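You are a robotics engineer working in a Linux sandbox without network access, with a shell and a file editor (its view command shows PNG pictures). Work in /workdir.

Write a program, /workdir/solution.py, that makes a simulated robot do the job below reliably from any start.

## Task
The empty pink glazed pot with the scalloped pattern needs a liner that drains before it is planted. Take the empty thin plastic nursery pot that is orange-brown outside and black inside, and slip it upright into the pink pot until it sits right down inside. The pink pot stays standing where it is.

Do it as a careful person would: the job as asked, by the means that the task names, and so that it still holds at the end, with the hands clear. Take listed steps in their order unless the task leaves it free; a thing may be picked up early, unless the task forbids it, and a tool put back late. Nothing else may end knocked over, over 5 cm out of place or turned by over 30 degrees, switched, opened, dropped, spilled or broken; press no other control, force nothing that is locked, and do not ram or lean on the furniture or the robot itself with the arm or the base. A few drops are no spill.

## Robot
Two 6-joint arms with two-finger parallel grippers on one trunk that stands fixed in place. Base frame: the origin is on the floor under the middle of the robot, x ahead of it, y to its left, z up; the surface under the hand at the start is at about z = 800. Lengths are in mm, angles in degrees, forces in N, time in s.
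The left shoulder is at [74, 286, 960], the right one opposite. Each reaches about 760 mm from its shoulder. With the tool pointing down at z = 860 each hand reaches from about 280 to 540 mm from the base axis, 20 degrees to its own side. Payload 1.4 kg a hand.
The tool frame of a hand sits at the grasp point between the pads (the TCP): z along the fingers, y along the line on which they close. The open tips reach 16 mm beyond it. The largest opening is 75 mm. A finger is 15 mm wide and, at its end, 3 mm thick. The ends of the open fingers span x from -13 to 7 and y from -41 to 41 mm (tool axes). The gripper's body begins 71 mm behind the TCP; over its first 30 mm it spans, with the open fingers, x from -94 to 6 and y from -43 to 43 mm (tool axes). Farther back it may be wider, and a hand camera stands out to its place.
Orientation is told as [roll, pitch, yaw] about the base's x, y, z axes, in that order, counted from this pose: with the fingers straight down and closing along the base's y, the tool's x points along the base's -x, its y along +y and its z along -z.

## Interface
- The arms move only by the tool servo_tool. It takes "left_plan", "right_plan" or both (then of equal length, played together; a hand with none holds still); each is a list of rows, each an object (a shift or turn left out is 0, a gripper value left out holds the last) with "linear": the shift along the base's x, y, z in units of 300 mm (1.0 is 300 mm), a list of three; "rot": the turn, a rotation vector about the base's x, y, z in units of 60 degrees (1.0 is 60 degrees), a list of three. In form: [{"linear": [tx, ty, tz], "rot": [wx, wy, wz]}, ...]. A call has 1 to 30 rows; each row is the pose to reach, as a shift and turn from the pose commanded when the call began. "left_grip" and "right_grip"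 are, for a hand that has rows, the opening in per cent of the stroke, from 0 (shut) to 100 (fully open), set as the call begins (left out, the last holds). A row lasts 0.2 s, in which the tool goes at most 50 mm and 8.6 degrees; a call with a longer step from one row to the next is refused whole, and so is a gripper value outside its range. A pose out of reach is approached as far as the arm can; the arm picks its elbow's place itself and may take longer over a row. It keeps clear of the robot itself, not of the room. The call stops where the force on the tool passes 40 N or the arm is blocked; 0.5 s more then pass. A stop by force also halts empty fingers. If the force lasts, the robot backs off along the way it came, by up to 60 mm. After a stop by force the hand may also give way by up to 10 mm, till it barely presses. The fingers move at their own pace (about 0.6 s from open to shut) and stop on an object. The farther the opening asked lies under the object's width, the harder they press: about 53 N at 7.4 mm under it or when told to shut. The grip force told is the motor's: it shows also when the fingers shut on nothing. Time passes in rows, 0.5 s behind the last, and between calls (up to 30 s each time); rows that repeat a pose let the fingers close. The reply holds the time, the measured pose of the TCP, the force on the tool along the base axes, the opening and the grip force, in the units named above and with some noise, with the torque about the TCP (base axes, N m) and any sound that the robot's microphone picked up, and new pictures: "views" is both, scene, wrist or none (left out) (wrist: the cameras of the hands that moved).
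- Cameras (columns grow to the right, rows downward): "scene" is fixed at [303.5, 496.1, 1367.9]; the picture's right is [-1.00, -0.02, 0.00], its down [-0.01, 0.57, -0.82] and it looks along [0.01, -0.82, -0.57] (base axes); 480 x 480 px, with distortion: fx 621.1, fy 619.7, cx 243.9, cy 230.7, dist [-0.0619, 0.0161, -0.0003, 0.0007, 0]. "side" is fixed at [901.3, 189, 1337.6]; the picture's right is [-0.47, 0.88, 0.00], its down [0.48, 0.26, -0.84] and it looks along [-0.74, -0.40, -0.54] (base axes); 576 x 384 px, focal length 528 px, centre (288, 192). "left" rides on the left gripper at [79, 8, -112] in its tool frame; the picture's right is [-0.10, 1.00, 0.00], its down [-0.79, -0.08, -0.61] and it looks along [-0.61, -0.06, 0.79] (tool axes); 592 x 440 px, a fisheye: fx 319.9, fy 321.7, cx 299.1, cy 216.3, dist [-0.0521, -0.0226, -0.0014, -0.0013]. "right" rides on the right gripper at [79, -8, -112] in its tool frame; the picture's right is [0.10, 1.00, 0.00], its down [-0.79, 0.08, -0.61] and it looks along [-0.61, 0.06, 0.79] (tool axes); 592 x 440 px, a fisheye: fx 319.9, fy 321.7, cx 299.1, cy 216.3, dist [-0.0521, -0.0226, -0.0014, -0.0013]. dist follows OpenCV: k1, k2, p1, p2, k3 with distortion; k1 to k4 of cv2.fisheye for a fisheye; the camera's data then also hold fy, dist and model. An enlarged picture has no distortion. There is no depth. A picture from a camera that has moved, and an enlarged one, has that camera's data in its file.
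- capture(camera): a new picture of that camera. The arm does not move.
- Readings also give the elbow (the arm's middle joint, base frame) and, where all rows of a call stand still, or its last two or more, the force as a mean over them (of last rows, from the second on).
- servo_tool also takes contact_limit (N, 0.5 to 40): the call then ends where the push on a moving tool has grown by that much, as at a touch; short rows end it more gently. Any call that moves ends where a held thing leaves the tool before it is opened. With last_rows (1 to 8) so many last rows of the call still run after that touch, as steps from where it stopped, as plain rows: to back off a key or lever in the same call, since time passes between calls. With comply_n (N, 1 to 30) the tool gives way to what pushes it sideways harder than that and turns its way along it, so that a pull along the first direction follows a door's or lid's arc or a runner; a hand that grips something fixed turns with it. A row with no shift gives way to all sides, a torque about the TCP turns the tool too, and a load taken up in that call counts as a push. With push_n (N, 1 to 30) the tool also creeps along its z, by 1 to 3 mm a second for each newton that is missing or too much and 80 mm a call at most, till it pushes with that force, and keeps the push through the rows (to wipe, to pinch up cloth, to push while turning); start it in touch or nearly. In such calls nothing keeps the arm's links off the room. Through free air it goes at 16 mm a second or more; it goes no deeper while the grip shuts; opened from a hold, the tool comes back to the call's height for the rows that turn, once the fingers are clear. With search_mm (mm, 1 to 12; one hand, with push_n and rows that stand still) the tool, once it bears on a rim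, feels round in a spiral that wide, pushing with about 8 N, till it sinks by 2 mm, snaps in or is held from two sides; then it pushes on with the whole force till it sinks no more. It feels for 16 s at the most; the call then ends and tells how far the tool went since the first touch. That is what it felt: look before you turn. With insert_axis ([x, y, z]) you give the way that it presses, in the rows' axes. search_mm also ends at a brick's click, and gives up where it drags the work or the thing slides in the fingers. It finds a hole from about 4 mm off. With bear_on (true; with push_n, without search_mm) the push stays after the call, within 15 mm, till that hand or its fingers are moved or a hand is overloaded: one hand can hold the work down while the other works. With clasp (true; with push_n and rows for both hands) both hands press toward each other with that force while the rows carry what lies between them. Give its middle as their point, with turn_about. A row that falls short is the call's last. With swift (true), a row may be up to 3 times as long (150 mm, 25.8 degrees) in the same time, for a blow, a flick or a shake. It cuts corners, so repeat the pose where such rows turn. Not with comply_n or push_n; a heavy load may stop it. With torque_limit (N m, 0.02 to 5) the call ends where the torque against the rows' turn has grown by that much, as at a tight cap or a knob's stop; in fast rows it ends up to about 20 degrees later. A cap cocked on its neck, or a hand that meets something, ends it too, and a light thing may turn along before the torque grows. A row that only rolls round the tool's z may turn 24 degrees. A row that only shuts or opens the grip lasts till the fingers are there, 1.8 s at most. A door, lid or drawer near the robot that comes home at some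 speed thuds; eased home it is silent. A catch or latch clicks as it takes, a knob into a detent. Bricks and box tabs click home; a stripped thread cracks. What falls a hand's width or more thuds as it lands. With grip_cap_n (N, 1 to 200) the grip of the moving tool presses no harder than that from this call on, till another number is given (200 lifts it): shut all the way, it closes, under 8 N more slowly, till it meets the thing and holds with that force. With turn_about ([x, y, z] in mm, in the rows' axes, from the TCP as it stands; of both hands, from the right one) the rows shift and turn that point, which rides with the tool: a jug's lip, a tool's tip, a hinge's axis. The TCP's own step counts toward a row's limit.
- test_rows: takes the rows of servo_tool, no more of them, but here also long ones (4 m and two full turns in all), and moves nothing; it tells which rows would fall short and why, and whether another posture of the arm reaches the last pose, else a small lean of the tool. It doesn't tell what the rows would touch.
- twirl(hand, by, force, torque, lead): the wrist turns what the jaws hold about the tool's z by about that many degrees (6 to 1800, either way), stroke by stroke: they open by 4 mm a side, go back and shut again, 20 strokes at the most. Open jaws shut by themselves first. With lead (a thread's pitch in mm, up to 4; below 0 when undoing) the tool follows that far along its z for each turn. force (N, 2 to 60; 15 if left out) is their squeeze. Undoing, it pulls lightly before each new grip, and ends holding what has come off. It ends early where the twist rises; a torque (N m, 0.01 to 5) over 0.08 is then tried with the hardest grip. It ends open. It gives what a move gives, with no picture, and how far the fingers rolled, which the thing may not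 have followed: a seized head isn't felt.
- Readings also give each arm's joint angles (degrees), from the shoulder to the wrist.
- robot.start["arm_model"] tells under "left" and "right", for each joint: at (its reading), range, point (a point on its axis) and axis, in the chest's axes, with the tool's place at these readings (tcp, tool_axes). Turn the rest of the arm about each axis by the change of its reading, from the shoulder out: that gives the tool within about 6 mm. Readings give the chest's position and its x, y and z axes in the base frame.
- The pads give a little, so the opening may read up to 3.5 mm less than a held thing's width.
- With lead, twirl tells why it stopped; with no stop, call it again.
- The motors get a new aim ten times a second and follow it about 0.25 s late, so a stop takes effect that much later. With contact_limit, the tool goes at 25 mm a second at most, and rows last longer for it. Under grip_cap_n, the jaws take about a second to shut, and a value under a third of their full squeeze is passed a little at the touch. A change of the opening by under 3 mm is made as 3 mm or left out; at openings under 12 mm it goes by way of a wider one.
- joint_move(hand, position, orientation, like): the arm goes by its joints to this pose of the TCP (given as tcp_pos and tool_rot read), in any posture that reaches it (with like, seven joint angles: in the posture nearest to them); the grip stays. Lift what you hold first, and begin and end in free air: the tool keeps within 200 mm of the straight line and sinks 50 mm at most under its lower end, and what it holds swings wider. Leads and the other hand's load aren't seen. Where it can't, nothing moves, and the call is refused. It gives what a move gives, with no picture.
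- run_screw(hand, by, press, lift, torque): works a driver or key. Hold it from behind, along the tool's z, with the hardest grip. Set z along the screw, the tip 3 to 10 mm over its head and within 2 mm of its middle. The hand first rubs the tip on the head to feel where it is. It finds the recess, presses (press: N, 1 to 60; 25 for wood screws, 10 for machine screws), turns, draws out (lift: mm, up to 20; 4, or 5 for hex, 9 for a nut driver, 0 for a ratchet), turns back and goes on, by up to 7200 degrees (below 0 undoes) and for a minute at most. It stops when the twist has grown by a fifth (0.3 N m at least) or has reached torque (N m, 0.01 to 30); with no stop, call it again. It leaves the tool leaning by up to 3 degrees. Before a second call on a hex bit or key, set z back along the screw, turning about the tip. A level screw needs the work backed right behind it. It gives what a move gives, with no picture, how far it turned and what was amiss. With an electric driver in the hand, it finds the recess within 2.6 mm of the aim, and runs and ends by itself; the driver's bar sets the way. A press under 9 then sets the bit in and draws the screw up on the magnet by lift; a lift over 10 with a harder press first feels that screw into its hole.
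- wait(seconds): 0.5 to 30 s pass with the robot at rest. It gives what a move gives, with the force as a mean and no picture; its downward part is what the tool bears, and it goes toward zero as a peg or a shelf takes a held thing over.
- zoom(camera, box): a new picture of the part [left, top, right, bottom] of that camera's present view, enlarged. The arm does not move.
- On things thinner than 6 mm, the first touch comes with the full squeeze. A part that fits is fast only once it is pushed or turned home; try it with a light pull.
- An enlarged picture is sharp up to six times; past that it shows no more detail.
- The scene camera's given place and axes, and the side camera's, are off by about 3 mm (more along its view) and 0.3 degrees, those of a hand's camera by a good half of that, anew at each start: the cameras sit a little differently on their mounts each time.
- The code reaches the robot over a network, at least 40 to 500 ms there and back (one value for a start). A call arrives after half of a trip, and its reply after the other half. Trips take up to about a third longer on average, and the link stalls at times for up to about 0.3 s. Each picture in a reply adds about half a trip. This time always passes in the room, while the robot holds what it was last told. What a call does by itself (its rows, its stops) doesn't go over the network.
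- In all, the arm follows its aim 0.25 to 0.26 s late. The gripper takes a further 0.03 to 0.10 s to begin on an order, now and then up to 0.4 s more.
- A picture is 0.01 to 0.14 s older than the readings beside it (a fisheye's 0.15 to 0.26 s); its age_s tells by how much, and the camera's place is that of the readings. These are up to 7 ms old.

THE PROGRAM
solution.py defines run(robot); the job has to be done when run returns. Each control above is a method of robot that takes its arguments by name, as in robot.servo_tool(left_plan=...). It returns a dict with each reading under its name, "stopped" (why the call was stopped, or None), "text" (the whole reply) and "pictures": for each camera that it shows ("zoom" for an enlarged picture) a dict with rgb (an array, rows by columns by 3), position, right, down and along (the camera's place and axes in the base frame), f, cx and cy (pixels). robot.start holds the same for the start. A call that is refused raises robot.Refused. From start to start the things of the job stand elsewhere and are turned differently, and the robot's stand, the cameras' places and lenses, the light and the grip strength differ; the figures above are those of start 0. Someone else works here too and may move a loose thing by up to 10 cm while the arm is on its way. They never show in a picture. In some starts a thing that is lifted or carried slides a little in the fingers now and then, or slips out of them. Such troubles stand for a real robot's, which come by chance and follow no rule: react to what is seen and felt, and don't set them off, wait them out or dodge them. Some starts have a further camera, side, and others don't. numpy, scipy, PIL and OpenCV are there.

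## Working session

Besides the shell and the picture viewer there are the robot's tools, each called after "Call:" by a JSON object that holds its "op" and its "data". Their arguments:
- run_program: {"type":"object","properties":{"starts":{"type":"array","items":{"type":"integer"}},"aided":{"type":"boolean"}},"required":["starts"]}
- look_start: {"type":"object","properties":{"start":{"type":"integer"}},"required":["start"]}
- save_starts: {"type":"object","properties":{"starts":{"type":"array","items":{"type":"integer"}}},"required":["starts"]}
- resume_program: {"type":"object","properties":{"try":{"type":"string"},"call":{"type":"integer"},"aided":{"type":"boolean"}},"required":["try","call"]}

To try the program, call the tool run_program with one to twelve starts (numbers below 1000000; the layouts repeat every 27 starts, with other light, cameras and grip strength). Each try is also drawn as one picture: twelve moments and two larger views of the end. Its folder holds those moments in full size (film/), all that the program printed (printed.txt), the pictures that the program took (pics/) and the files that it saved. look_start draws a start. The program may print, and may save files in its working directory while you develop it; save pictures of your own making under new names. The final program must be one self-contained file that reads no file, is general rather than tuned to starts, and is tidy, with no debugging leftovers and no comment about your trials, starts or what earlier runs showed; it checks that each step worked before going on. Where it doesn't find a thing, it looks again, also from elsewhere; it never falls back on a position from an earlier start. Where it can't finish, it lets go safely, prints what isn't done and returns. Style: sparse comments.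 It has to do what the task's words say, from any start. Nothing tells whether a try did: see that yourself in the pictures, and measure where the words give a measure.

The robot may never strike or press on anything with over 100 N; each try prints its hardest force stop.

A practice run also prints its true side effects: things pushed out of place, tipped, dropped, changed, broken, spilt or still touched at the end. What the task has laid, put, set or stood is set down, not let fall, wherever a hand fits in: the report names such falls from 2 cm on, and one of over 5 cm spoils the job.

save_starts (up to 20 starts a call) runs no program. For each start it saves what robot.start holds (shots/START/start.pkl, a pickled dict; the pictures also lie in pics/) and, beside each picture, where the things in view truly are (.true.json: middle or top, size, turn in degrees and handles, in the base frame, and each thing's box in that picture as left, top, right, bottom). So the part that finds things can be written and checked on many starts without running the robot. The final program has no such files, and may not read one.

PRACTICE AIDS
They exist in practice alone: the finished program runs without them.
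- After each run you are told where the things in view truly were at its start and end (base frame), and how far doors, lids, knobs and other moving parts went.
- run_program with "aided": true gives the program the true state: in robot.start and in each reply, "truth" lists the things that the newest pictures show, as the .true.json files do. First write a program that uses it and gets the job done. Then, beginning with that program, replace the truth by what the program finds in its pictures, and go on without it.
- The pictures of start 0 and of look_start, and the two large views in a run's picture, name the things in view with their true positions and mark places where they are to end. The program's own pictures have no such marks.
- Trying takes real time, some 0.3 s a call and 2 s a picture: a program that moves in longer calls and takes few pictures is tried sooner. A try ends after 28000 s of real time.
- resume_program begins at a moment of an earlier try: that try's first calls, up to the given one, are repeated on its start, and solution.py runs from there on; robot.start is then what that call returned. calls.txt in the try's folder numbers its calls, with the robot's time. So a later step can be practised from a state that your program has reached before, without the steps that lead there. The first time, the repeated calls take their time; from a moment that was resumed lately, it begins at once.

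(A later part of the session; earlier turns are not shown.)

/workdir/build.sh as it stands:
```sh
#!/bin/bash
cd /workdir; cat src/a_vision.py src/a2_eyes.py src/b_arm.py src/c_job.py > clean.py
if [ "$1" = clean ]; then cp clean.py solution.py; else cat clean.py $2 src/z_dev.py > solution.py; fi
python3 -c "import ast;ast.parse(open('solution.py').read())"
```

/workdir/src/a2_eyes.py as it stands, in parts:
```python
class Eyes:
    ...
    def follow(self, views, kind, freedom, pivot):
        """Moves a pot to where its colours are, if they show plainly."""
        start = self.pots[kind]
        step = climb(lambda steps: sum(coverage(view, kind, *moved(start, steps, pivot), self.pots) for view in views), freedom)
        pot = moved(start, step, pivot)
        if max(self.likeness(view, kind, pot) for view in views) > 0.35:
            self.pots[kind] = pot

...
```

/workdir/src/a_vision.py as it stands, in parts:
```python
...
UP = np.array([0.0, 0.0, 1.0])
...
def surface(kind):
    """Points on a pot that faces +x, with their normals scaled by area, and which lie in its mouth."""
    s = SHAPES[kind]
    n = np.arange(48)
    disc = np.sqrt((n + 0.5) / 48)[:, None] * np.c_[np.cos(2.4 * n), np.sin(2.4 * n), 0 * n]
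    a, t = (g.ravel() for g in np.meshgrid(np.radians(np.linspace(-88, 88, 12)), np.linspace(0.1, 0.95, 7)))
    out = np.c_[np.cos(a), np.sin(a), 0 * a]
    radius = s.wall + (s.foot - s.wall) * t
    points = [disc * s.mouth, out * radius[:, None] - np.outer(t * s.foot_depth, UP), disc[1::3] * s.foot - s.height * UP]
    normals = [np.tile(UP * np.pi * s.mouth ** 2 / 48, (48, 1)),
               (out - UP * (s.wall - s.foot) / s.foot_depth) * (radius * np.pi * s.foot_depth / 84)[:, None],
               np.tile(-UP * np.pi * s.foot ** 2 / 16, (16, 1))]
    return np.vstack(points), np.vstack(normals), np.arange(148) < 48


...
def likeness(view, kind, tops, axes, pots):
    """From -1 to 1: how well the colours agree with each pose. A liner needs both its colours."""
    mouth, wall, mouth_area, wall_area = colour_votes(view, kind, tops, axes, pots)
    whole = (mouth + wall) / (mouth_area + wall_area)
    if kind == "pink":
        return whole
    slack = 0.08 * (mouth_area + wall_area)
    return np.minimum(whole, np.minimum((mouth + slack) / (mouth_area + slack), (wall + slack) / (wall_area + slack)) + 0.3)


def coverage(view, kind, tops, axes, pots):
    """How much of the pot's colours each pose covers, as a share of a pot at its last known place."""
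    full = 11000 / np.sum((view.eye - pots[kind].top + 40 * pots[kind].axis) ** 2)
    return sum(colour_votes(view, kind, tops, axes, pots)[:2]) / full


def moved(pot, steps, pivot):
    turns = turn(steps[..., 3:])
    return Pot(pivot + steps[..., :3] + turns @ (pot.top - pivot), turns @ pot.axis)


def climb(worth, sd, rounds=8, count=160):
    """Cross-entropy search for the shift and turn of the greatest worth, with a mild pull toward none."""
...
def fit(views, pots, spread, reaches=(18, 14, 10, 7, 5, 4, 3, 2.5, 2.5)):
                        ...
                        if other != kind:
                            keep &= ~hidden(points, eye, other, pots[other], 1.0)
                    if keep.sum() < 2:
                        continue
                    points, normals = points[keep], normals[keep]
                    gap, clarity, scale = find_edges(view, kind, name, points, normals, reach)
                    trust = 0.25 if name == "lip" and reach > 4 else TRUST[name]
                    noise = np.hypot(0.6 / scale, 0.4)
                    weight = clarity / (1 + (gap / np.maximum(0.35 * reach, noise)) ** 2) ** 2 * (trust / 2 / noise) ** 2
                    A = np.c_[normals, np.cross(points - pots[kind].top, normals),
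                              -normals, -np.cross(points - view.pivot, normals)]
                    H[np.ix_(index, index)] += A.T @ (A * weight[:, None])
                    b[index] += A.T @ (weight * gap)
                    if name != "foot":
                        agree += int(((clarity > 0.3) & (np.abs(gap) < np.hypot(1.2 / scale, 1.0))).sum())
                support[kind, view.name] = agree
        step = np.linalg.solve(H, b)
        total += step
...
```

```bash
cd /workdir && cut -c1-230 runs/010_start123/dev.txt | head -120; cat runs/010_start123/printed.txt; ls runs/010_start123
```

```text
INJ topple 2
  0.0 find_pots<do stands seen {'pink': 'scsirile', 'liner': 'scsirile'} L [439.9 -83.2 859.8] t0 P [475.2 139.4] | true [439.0, -81.0, 859.0] t0 [473.0, 141.0] e [-1.3 -0.7  0.8] lk p:1.0,1.0,1.0,1.0 l:0.9,0.9,0.5,0.8
PINCH left lean 30 side 1.0 [-38.   29.9  -5.2  -1.7]
     #1 r n20 [331.1, -426.1, 1033.9] F [2.4, -1.1, 1.5] w 75.0 0.0 
     #2 l n13 [452.1, -27.6, 988.5] F [-3.6, 4.1, -2.0] w 38.1 0.0 
  9.6 check_liner_stays<pick_up stands seen {'pink': 'scrisi', 'liner': 'scrilesi'} L [440.  -85.  859.9] t0 P [474.8 138. ] | true [439.0, -81.0, 859.0] t0 [473.0, 141.0] e [-0.8 -1.1  0.9] lk p:0.8,0.6,0.1,1.0 l:0.9,0.9,0.8,0.8
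     #7 l n5 [465.8, -36.1, 963.3] F [4.1, -3.1, 2.6] w 38.1 0.0 
     #8 l n4 [467.1, -38.0, 951.7] F [-4.6, 3.5, 0.4] w 38.1 0.0 
 15.4 check_liner_stays<pick_up stands seen {'pink': 'scrisi', 'liner': 'scrilesi'} L [439.8 -85.6 859.3] t0 P [475.1 138. ] | true [439.0, -81.0, 859.0] t0 [473.0, 141.0] e [-1.3 -1.5  0.3] lk p:0.4,0.5,0.0,0.9 l:0.9,0.9,0.9,0.6
     #13 l n3 [469.0, -39.9, 930.7] F [-7.9, 6.8, -2.6] w 38.1 0.1 
     #14 l n4 [470.5, -40.9, 921.7] F [-2.7, 1.7, 0.3] w 38.1 0.1 
     #15 l n2 [469.6, -40.0, 918.5] F [-0.6, 0.6, 0.9] w 38.1 0.0 
 22.1 check_liner_stays<pick_up stands seen {'liner': 'le'} L [440.2 -85.4 859.3] t0 P [475.1 138. ] | true [439.0, -81.0, 859.0] t0 [473.0, 141.0] e [-0.9 -1.4  0.3] lk p:0.0 l:0.9
     #17 l n5 [469.2, -40.9, 918.7] F [0.0, 0.8, 0.9] w 6.6 49.7 
 24.7 check_hold<_c free seen {'liner': 'le'} L [438.7 -75.9 862.3] t0 P [475.1 138. ] | true [438.0, -79.0, 860.0] t1 [473.0, 141.0] e [-1.4  6.2  2.3] lk p:0.0 l:0.7
        held depth 21.9 axis [-28.9  -5.5 -49.2] E [ 0.3 -2.9 -1.5 -1.7  2.5  3.7]
     #19 l n5 [468.6, -39.5, 943.1] F [-2.5, 2.4, -2.9] w 6.3 50.3 
 27.2 check_hold<_c free seen {'pink': 'scrisi', 'liner': 'scrilesi'} L [438.1 -81.6 883.9] t1 P [475.8 138.3] | true [437.0, -78.0, 884.0] t1 [473.0, 141.0] e [-1.7 -0.8 -0.1] lk p:0.3,0.4,0.0,0.9 l:0.9,0.9,0.8,0.6
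        held depth 19.0 axis [-28.3  -5.  -49.6] E [-0.2 -3.5 -1.9 -1.7  2.4  3.7]
INJ topple [-0.6 -0.5  0.6]
     #24 l n15 [416.8, -85.3, 963.7] F [1.4, -0.4, 1.8] w 6.3 49.8 
     #25 l n5 [416.9, -85.7, 963.6] F [0.4, 0.0, 1.8] w 45.3 0.0 
     #26 l n5 [416.6, -85.1, 961.6] F [-0.4, 1.7, -1.1] w 6.0 49.2 
 37.8 check_hold<_c free seen {'pink': 'scsi', 'liner': 'scrile'} L [438.5 -78.2 874.9] t49 P [474.6 134.1] | true [442.0, -82.0, 869.0] t46 [473.0, 141.0] e [-5.1 10.8  5.9] lk p:1.0,0.1,0.0,0.9 l:0.7,0.9,0.9,0.7
        held depth 3.6 axis [-29.8   4.4 -48.8] E [ 1.3 -4.8 -2.2  1.4  1.4  5.8]
     #31 l n14 [496.1, 27.1, 959.5] F [-3.2, 1.9, -3.0] w 6.0 50.7 
 43.6 check_hold<_c free seen {'pink': 'scrilesi', 'liner': 'scrilesi'} L [465.2 -21.3 886.5] t3 P [475.1 135.5] | true [464.0, -15.0, 887.0] t3 [473.0, 141.0] e [-0.8 -0.8 -0.5] lk p:0.2,0.3,0.3,1.0 l:0.9,0.9,0.8,0.6
        held depth 3.2 axis [-29.3   3.8 -49.1] E [-1.1 -7.1 -1.5 -2.5  1.7  3.3]
     #36 l n4 [485.7, 24.2, 960.1] F [3.5, -1.3, -1.2] w 6.0 50.0 
     #37 l n3 [481.3, 23.0, 962.8] F [0.6, 0.8, -2.6] w 6.0 49.5 
 49.0 check_hold<_c free seen {'pink': 'scrilesi', 'liner': 'scrilesi'} L [451.  -21.1 887.3] t0 P [474.4 134.7] | true [450.0, -14.0, 887.0] t0 [473.0, 141.0] e [-0.4 -0.9  0.3] lk p:0.3,0.1,0.3,1.0 l:0.9,0.9,0.8,0.7
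        held depth 3.1 axis [-29.4   3.6 -49.1] E [-0.3 -6.  -2.1 -2.6  1.7  3.6]
     #42 l n6 [480.1, 22.2, 945.6] F [-0.1, 1.9, 0.4] w 6.0 50.3 
     #43 l n3 [479.2, 22.5, 936.4] F [1.8, -0.4, 1.7] w 6.0 49.9 
 54.5 check_hold<_c free seen {'pink': 'scrilesi', 'liner': 'scrilesi'} L [449.1 -20.8 861.1] t0 P [474.3 135.1] | true [449.0, -15.0, 862.0] t0 [473.0, 141.0] e [-1.2  0.1 -0.9] lk p:0.3,0.2,0.4,1.0 l:0.9,0.9,0.8,0.6
        held depth 3.5 axis [-29.3   3.4 -49.1] E [-0.1 -5.  -2.2 -2.8  1.8  3.7]
     #48 l n5 [479.9, 22.0, 935.5] F [0.3, -1.5, 1.5] w 20.1 0.0 
     #49 l n5 [481.3, 21.8, 982.3] F [-5.1, 3.6, -3.0] w 20.1 0.1 
     #50 l n6 [460.0, 34.1, 1015.2] F [1.7, -0.6, -1.1] w 20.1 0.0 
 62.7 do<run free seen {'pink': 'scrilesi', 'liner': 'scrilesi'} L [450.4 -19.5 859.1] t0 P [474.8 136.2] | true [450.0, -14.0, 859.0] t0 [473.0, 141.0] e [-1.3 -0.7  0.1] lk p:0.7,0.3,0.3,1.0 l:0.9,0.9,0.7,0.9
     #55 l n19 [328.3, 440.4, 1038.8] F [-0.7, -2.6, -2.5] w 74.7 0.0 
 69.6 find_pots<do stands seen {'pink': 'scrisile', 'liner': 'scrisile'} L [451.1 -19.  860. ] t0 P [475.2 136.3] | true [450.0, -14.0, 859.0] t0 [473.0, 141.0] e [-1.1 -0.3  1. ] lk p:0.8,0.4,1.0,1.0 l:0.9,0.8,0.9,0.8
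PINCH left lean 30 side 1.0 [-31.1  29.8  -7.1   1.3]
     #60 l n19 [452.6, 45.5, 990.1] F [-6.2, 4.1, -2.7] w 37.8 0.1 
 77.7 check_liner_stays<pick_up stands seen {'pink': 'scrilesi', 'liner': 'scrilesi'} L [451.  -18.9 859.6] t0 P [475.1 136.8] | true [450.0, -14.0, 859.0] t0 [473.0, 141.0] e [-1.1 -0.7  0.6] lk p:0.7,0.3,0.6,1.0 l:0.9,0.9,0.8,0.
     #65 l n5 [472.0, 31.7, 960.5] F [-0.2, 0.3, 1.2] w 37.8 0.0 
     #66 l n4 [474.0, 30.7, 952.0] F [-0.8, 0.3, 2.0] w 37.8 0.1 
     #67 l n2 [474.0, 30.4, 943.9] F [-1.8, 0.3, -0.1] w 37.8 0.1 
     #68 l n2 [474.9, 29.6, 945.7] F [-5.3, 2.1, -1.8] w 37.8 0.0 
 86.0 check_liner_stays<pick_up stands seen {'pink': 'scrilesi', 'liner': 'scrilesi'} L [451.7 -18.3 859.6] t0 P [475.8 137.2] | true [450.0, -14.0, 859.0] t0 [473.0, 141.0] e [-1.1 -0.5  0.6] lk p:0.3,0.3,0.4,1.0 l:0.9,0.9,0.8,0.
     #73 l n3 [476.6, 29.0, 932.7] F [2.9, -2.5, 2.7] w 37.8 0.1 
     #74 l n4 [477.7, 29.3, 921.5] F [-0.8, 0.0, 1.4] w 37.8 0.1 
     #75 l n2 [477.5, 29.8, 918.1] F [-1.4, -0.4, 2.7] w 37.8 0.1 
 92.5 check_liner_stays<pick_up stands seen {'pink': 'le', 'liner': 'le'} L [452.  -17.7 859.5] t0 P [475.3 137.6] | true [450.0, -14.0, 859.0] t0 [473.0, 141.0] e [-0.3 -0.3  0.5] lk p:0.5 l:0.8
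     #77 l n5 [477.7, 29.9, 916.9] F [-2.6, 0.1, 2.2] w 6.6 49.4 
 95.1 check_hold<_c free seen {'pink': 'le', 'liner': 'le'} L [449.4  -8.3 862.8] t1 P [474.5 138.1] | true [448.0, -12.0, 860.0] t1 [473.0, 141.0] e [-0.2  6.6  2.8] lk p:0.5 l:0.7
        held depth 22.7 axis [-28.6  -5.  -49.4] E [ 1.  -4.5 -0.5 -2.4  2.3  2.8]
     #79 l n5 [476.1, 30.6, 939.6] F [-2.0, 0.3, -2.0] w 6.6 50.2 
 97.5 check_hold<_c free seen {'pink': 'scrilesi', 'liner': 'scrilesi'} L [448.4 -14.6 883. ] t1 P [476.1 137.1] | true [446.0, -11.0, 883.0] t1 [473.0, 141.0] e [-0.6  0.3  0. ] lk p:0.3,0.1,0.4,1.0 l:0.9,0.9,0.9,0.5
        held depth 19.5 axis [-27.9  -4.3 -49.9] E [ 0.9 -4.7 -0.2 -2.3  2.2  2.8]
     #84 l n9 [469.6, 34.7, 1000.8] F [0.1, 0.6, -0.6] w 0.0 39.5 ['stopped in row 5 (left hand): the held thing left the tool; the commanded pose is now the measured one']
     #85 l n5 [469.6, 34.8, 1000.8] F [0.4, 0.4, 0.6] w 20.1 0.0 
     #86 l n5 [468.3, 35.4, 1048.6] F [-5.1, 2.3, -4.5] w 20.1 0.1 
     #87 l n6 [452.3, 52.8, 1079.3] F [-0.3, -1.0, -2.3] w 20.1 0.2 
107.6 do<run free seen {'pink': 'scrilesi', 'liner': 'scrilesi'} L [488.5  28.3 860.6] t0 P [476.2 137. ] | true [486.0, 33.0, 860.0] t0 [473.0, 141.0] e [-0.7 -0.8  0.6] lk p:0.4,0.4,0.2,0.9 l:0.9,0.9,0.5,0.7
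     #92 l n19 [330.2, 442.7, 1038.6] F [-0.7, -4.0, -2.1] w 74.7 0.0 
114.6 find_pots<do stands seen {'pink': 'scrisile', 'liner': 'scrisi'} L [488.1  27.2 860. ] t0 P [475.6 135.6] | true [486.0, 33.0, 860.0] t0 [473.0, 141.0] e [-0.5 -0.3 -0. ] lk p:0.4,0.4,1.0,1.0 l:0.9,0.8,0.8,0.2
PINCH left lean 30 side -1.0 [-40.5  29.8   6.9  -0.9]
     #97 l n21 [428.4, 9.0, 989.5] F [-3.4, 4.5, -1.4] w 37.5 0.0 
123.4 check_liner_stays<pick_up stands seen {'pink': 'scrilesi', 'liner': 'scrilesi'} L [488.   27.1 859.6] t0 P [475.7 136.1] | true [486.0, 33.0, 860.0] t0 [473.0, 141.0] e [-0.7 -1.  -0.4] lk p:0.4,0.4,0.4,1.0 l:0.9,0.9,0.7,0.7
     #102 l n5 [449.9, -4.4, 961.2] F [-1.2, 1.1, 1.6] w 37.5 0.1 
     #103 l n4 [452.1, -6.4, 950.1] F [-3.9, 2.8, -0.6] w 37.5 0.0 
129.2 check_liner_stays<pick_up stands seen {'pink': 'scrisi', 'liner': 'scrilesi'} L [488.3  27.1 859.4] t0 P [476.  136.2] | true [486.0, 33.0, 860.0] t0 [473.0, 141.0] e [-0.7 -1.1 -0.6] lk p:0.1,0.4,0.3,1.0 l:0.9,0.9,0.7,0.7
     #108 l n3 [452.7, -6.2, 933.3] F [3.2, -5.1, 2.2] w 37.5 0.1 
     #109 l n4 [454.2, -6.4, 924.6] F [-0.9, -0.1, 2.0] w 37.5 0.0 
     #110 l n2 [454.5, -5.6, 920.7] F [3.1, -3.7, 3.3] w 37.5 0.0 
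135.8 check_liner_stays<pick_up stands seen {'pink': 'le', 'liner': 'le'} L [488.4  26.8 859.3] t0 P [475.9 134.7] | true [486.0, 33.0, 860.0] t0 [473.0, 141.0] e [-0.5  0.  -0.7] lk p:0.3 l:0.8
     #112 l n5 [454.9, -6.3, 920.5] F [0.1, 0.3, 1.0] w 8.7 50.2 
138.4 check_hold<_c free seen {'pink': 'le', 'liner': 'le'} L [487.3  27.8 860.6] t2 P [474.9 135.3] | true [485.0, 33.0, 861.0] t2 [473.0, 141.0] e [ 0.4  0.5 -0.4] lk p:0.3 l:0.8
        held depth 18.2 axis [-28.1   3.9 -49.8] E [ 0.3 -7.2 -2.5 -2.8  1.7  3.6]
     #114 l n5 [453.0, -6.1, 943.8] F [-1.7, 1.4, -2.5] w 8.7 49.7 
140.9 check_hold<_c free seen {'pink': 'scrilesi', 'liner': 'scrilesi'} L [485.1  27.8 883.7] t1 P [475.2 134.9] | true [483.0, 35.0, 884.0] t1 [473.0, 141.0] e [-0.1 -1.1 -0.3] lk p:0.0,0.3,0.3,1.0 l:0.8,0.8,0.8,0.8
        held depth 18.6 axis [-27.9   4.  -49.9] E [ 0.5 -7.3 -3.1 -2.7  1.7  3.5]
     #119 l n4 [456.8, -44.9, 952.9] F [-0.3, 0.5, -0.5] w 8.7 49.9 
144.8 check_hold<_c free seen {'pink': 'scrisi', 'liner': 'scrilesi'} L [489.8 -11.8 891.7] t0 P [475.1 135.1] | true [488.0, -5.0, 892.0] t0 [473.0, 141.0] e [-0.3 -0.9 -0.3] lk p:0.1,0.6,0.0,1.0 l:0.9,0.7,0.8,0.9
        held depth 18.5 axis [-28.    3.9 -49.8] E [ 1.  -6.2 -3.  -2.5  1.7  3.6]
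     #124 l n10 [428.4, -17.0, 1055.5] F [0.0, -0.9, -0.7] w 8.7 50.3 
149.8 check_hold<_c free seen {'pink': 'scrisi', 'liner': 'sclesi'} L [475.5 -10.3 997.5] t5 P [475.6 136.1] | true [474.0, -4.0, 997.0] t5 [473.0, 141.0] e [-1.1 -1.4  0.5] lk p:0.1,0.9,0.0,1.0 l:0.9,0.1,0.9,0.9
        held depth 18.6 axis [-28.    4.  -49.8] E [-3.4 -8.1 -2.3 -1.9  2.6  3.5]
     #129 l n12 [453.7, 88.4, 1049.9] F [3.6, -2.4, 0.8] w 8.7 50.1 
     #130 l n4 [457.1, 99.5, 1055.2] F [2.8, -3.9, 0.4] w 8.7 50.0 
157.0 check_hold<_c free seen {'pink': 'scrisi', 'liner': 'sclesi'} L [481.8 134.3 995. ] t2 P [474.7 134.1] | true [480.0, 140.0, 996.0] t2 [473.0, 141.0] e [ 0.1  1.3 -1. ] lk p:0.8,1.0,-0.0,0.5 l:0.8,0.4,0.8,0.9
        held depth 18.5 axis [-28.    3.9 -49.8] E [ 0.2 -9.2 -1.7 -3.2  1.1  3.2]
     #135 l n2 [451.1, 101.5, 1054.0] F [-2.4, 0.8, -3.0] w 8.7 50.2 
     #136 l n2 [450.6, 100.6, 1061.6] F [-5.9, 4.4, -5.5] w 8.7 50.1 
     #137 l n3 [451.0, 98.9, 1058.6] F [-2.5, 1.9, -1.7] w 8.7 49.8 
     #138 l n2 [451.5, 97.9, 1055.0] F [-4.4, 4.1, -2.4] w 8.7 50.0 
164.2 check_hold<_c free seen {'pink': 'scrilesi', 'liner': 'sclesi'} L [475.3 135.2 994.7] t0 P [474.5 132.9] | true [474.0, 142.0, 996.0] t0 [473.0, 141.0] e [-0.2  1.2 -1.3] lk p:0.8,1.0,0.0,0.6 l:0.8,0.5,0.8,0.9
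        held depth 18.5 axis [-28.    3.8 -49.9] E [ 0.7 -8.  -2.1 -3.2  1.   3.3]
     #143 l n7 [451.2, 95.3, 1008.8] F [3.8, -2.1, 1.5] w 8.7 50.0 
168.6 check_hold<_c free seen {'pink': 'scrilesi', 'liner': 'sclesi'} L [474.8 133.8 947.7] t1 P [474.7 134.1] | true [473.0, 140.0, 949.0] t1 [473.0, 141.0] e [ 0.1  0.6 -1.3] lk p:0.6,0.8,0.0,0.5 l:0.7,0.6,0.8,0.8
        held depth 18.7 axis [-28.    3.8 -49.8] E [ 1.5 -7.2 -3.1 -3.2  0.8  3.2]
     #148 l n7 [450.2, 95.2, 964.1] F [3.4, -1.3, 0.1] w 8.7 49.2 
172.9 check_hold<_c free seen {'pink': 'scrilesi', 'liner': 'scrilesi'} L [473.5 133.3 902.8] t1 P [474.7 134.6] | true [471.0, 140.0, 904.0] t1 [473.0, 141.0] e [ 0.7 -0.3 -1.2] lk p:0.5,0.8,0.1,0.4 l:0.7,0.7,0.8,0.6
        held depth 18.5 axis [-28.2   3.7 -49.8] E [ 1.4 -7.9 -2.9 -3.2  0.9  3.2]
     #153 l n5 [449.8, 95.6, 945.7] F [2.4, -1.5, 1.5] w 8.7 50.8 
     #154 l n3 [450.4, 95.1, 940.9] F [3.3, -1.4, 0.9] w 8.7 50.2 
178.2 check_hold<_c free seen {'pink': 'scrilesi', 'liner': 'sclesi'} L [473.8 132.6 879.3] t0 P [474.6 134.3] | true [472.0, 140.0, 881.0] t0 [473.0, 141.0] e [ 0.2 -0.7 -1.7] lk p:0.5,0.8,0.3,0.4 l:0.6,0.3,0.7,0.4
        held depth 18.7 axis [-28.    3.7 -49.8] E [ 1.4 -7.9 -3.2 -3.3  0.9  3.2]
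     #159 l n5 [450.4, 95.1, 940.0] F [3.0, -1.8, 0.0] w 19.5 0.0 
     #160 l n5 [450.0, 95.9, 976.9] F [-0.1, -0.4, -2.0] w 19.5 0.0 
     #161 l n6 [427.3, 104.2, 1019.9] F [1.2, 0.3, -2.4] w 19.5 0.0 
186.2 do<run free seen {'pink': 'scrilesi', 'liner': 'sclesi'} L [474.  132.3 865.7] t0 P [474.6 134.2] | true [472.0, 139.0, 867.0] t0 [473.0, 141.0] e [ 0.4  0.  -1.3] lk p:0.5,0.8,0.0,0.4 l:0.7,0.2,0.5,0.5
cpu 16.790080284
Starting afresh: the nursery pot has slid to the fingertips
Starting afresh: the left arm was stopped: stopped in row 5 (left hand): the held thing left the tool; the commanded pose is now the measured one
Done: the nursery pot sits in the pink pot.
calls.txt
dev.txt
film
film.png
pics
printed.txt
rec.pkl
solution.py
```

```bash
cd /workdir && ./build.sh clean && awk 'length>120{print FILENAME": "FNR": "length}' solution.py; python3 -m pyflakes solution.py 2>&1 | head; python3 - <<'E'
import ast,re,collections
src=open('solution.py').read()
t=ast.parse(src)
names=[]
for n in ast.walk(t):
    if isinstance(n,(ast.FunctionDef,ast.ClassDef)): names.append(n.name)
for n in t.body:
    if isinstance(n,ast.Assign):
        for x in ast.walk(n.targets[0]):
            if isinstance(x,ast.Name): names.append(x.id)
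for n in names:
    c=len(re.findall(r'\b'+n+r'\b',src))
    if c<2: print('unused',n)
print(len(src.splitlines()))
E
grep -n "#" solution.py | head -30
```

```text
solution.py: 179: 122
solution.py: 216: 124
solution.py: 370: 121
solution.py: 477: 128
python3.13: No module named pyflakes
unused run
1057
14:# Radii of the lip, the mouth, the wall's top and its foot; depths below the rim of the lip and the foot.
23:# How far a pot may be from its last pose (shift and turn along the base's axes) for each way of resting.
28:# A pot's pose: the middle of its rim and the direction in which it is open.
80:# ---------------------------------------------------------------- seeing
119:        # Grey may be an arm in the way, so it counts less against a pot than bare wood does.
561:# ---------------------------------------------------------------- reaching
568:# Balls that cover the hand, in the tool's frame: x, y, z, radius.
738:# ---------------------------------------------------------------- the job
746:# On the way into the pink pot: how far the foot is below its rim, the leans to choose from, the offset allowed.
800:    # Looking about
835:    # Planning
898:    # Picking up
953:    # Carrying and putting down
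```

```bash
cd /workdir && python3 - <<'E'
import re
p='src/a_vision.py'; s=open(p).read()
s=s.replace("""    points = [disc * s.mouth, out * radius[:, None] - np.outer(t * s.foot_depth, UP), disc[1::3] * s.foot - s.height * UP]
""","""    points = [disc * s.mouth, out * radius[:, None] - np.outer(t * s.foot_depth, UP),
              disc[1::3] * s.foot - s.height * UP]
""")
s=s.replace("""    return np.minimum(whole, np.minimum((mouth + slack) / (mouth_area + slack), (wall + slack) / (wall_area + slack)) + 0.3)
""","""    worse = np.minimum((mouth + slack) / (mouth_area + slack), (wall + slack) / (wall_area + slack))
    return np.minimum(whole, worse + 0.3)
""")
s=s.replace("""                    weight = clarity / (1 + (gap / np.maximum(0.35 * reach, noise)) ** 2) ** 2 * (trust / 2 / noise) ** 2
""","""                    outlier = (gap / np.maximum(0.35 * reach, noise)) ** 2
                    weight = clarity / (1 + outlier) ** 2 * (trust / 2 / noise) ** 2
""")
open(p,'w').write(s)
p='src/a2_eyes.py'; s=open(p).read()
s=s.replace("""        step = climb(lambda steps: sum(coverage(view, kind, *moved(start, steps, pivot), self.pots) for view in views), freedom)
""","""        step = climb(lambda steps: sum(coverage(view, kind, *moved(start, steps, pivot), self.pots)
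                                       for view in views), freedom)
""")
open(p,'w').write(s)
E
./build.sh clean && awk 'length>120{print FILENAME": "FNR": "length}' solution.py; grep -n -i -E "truth|start [0-9]|trial|debug|open\(" solution.py; cp solution.py solution_cand1.py
```

```text
(no output)
```

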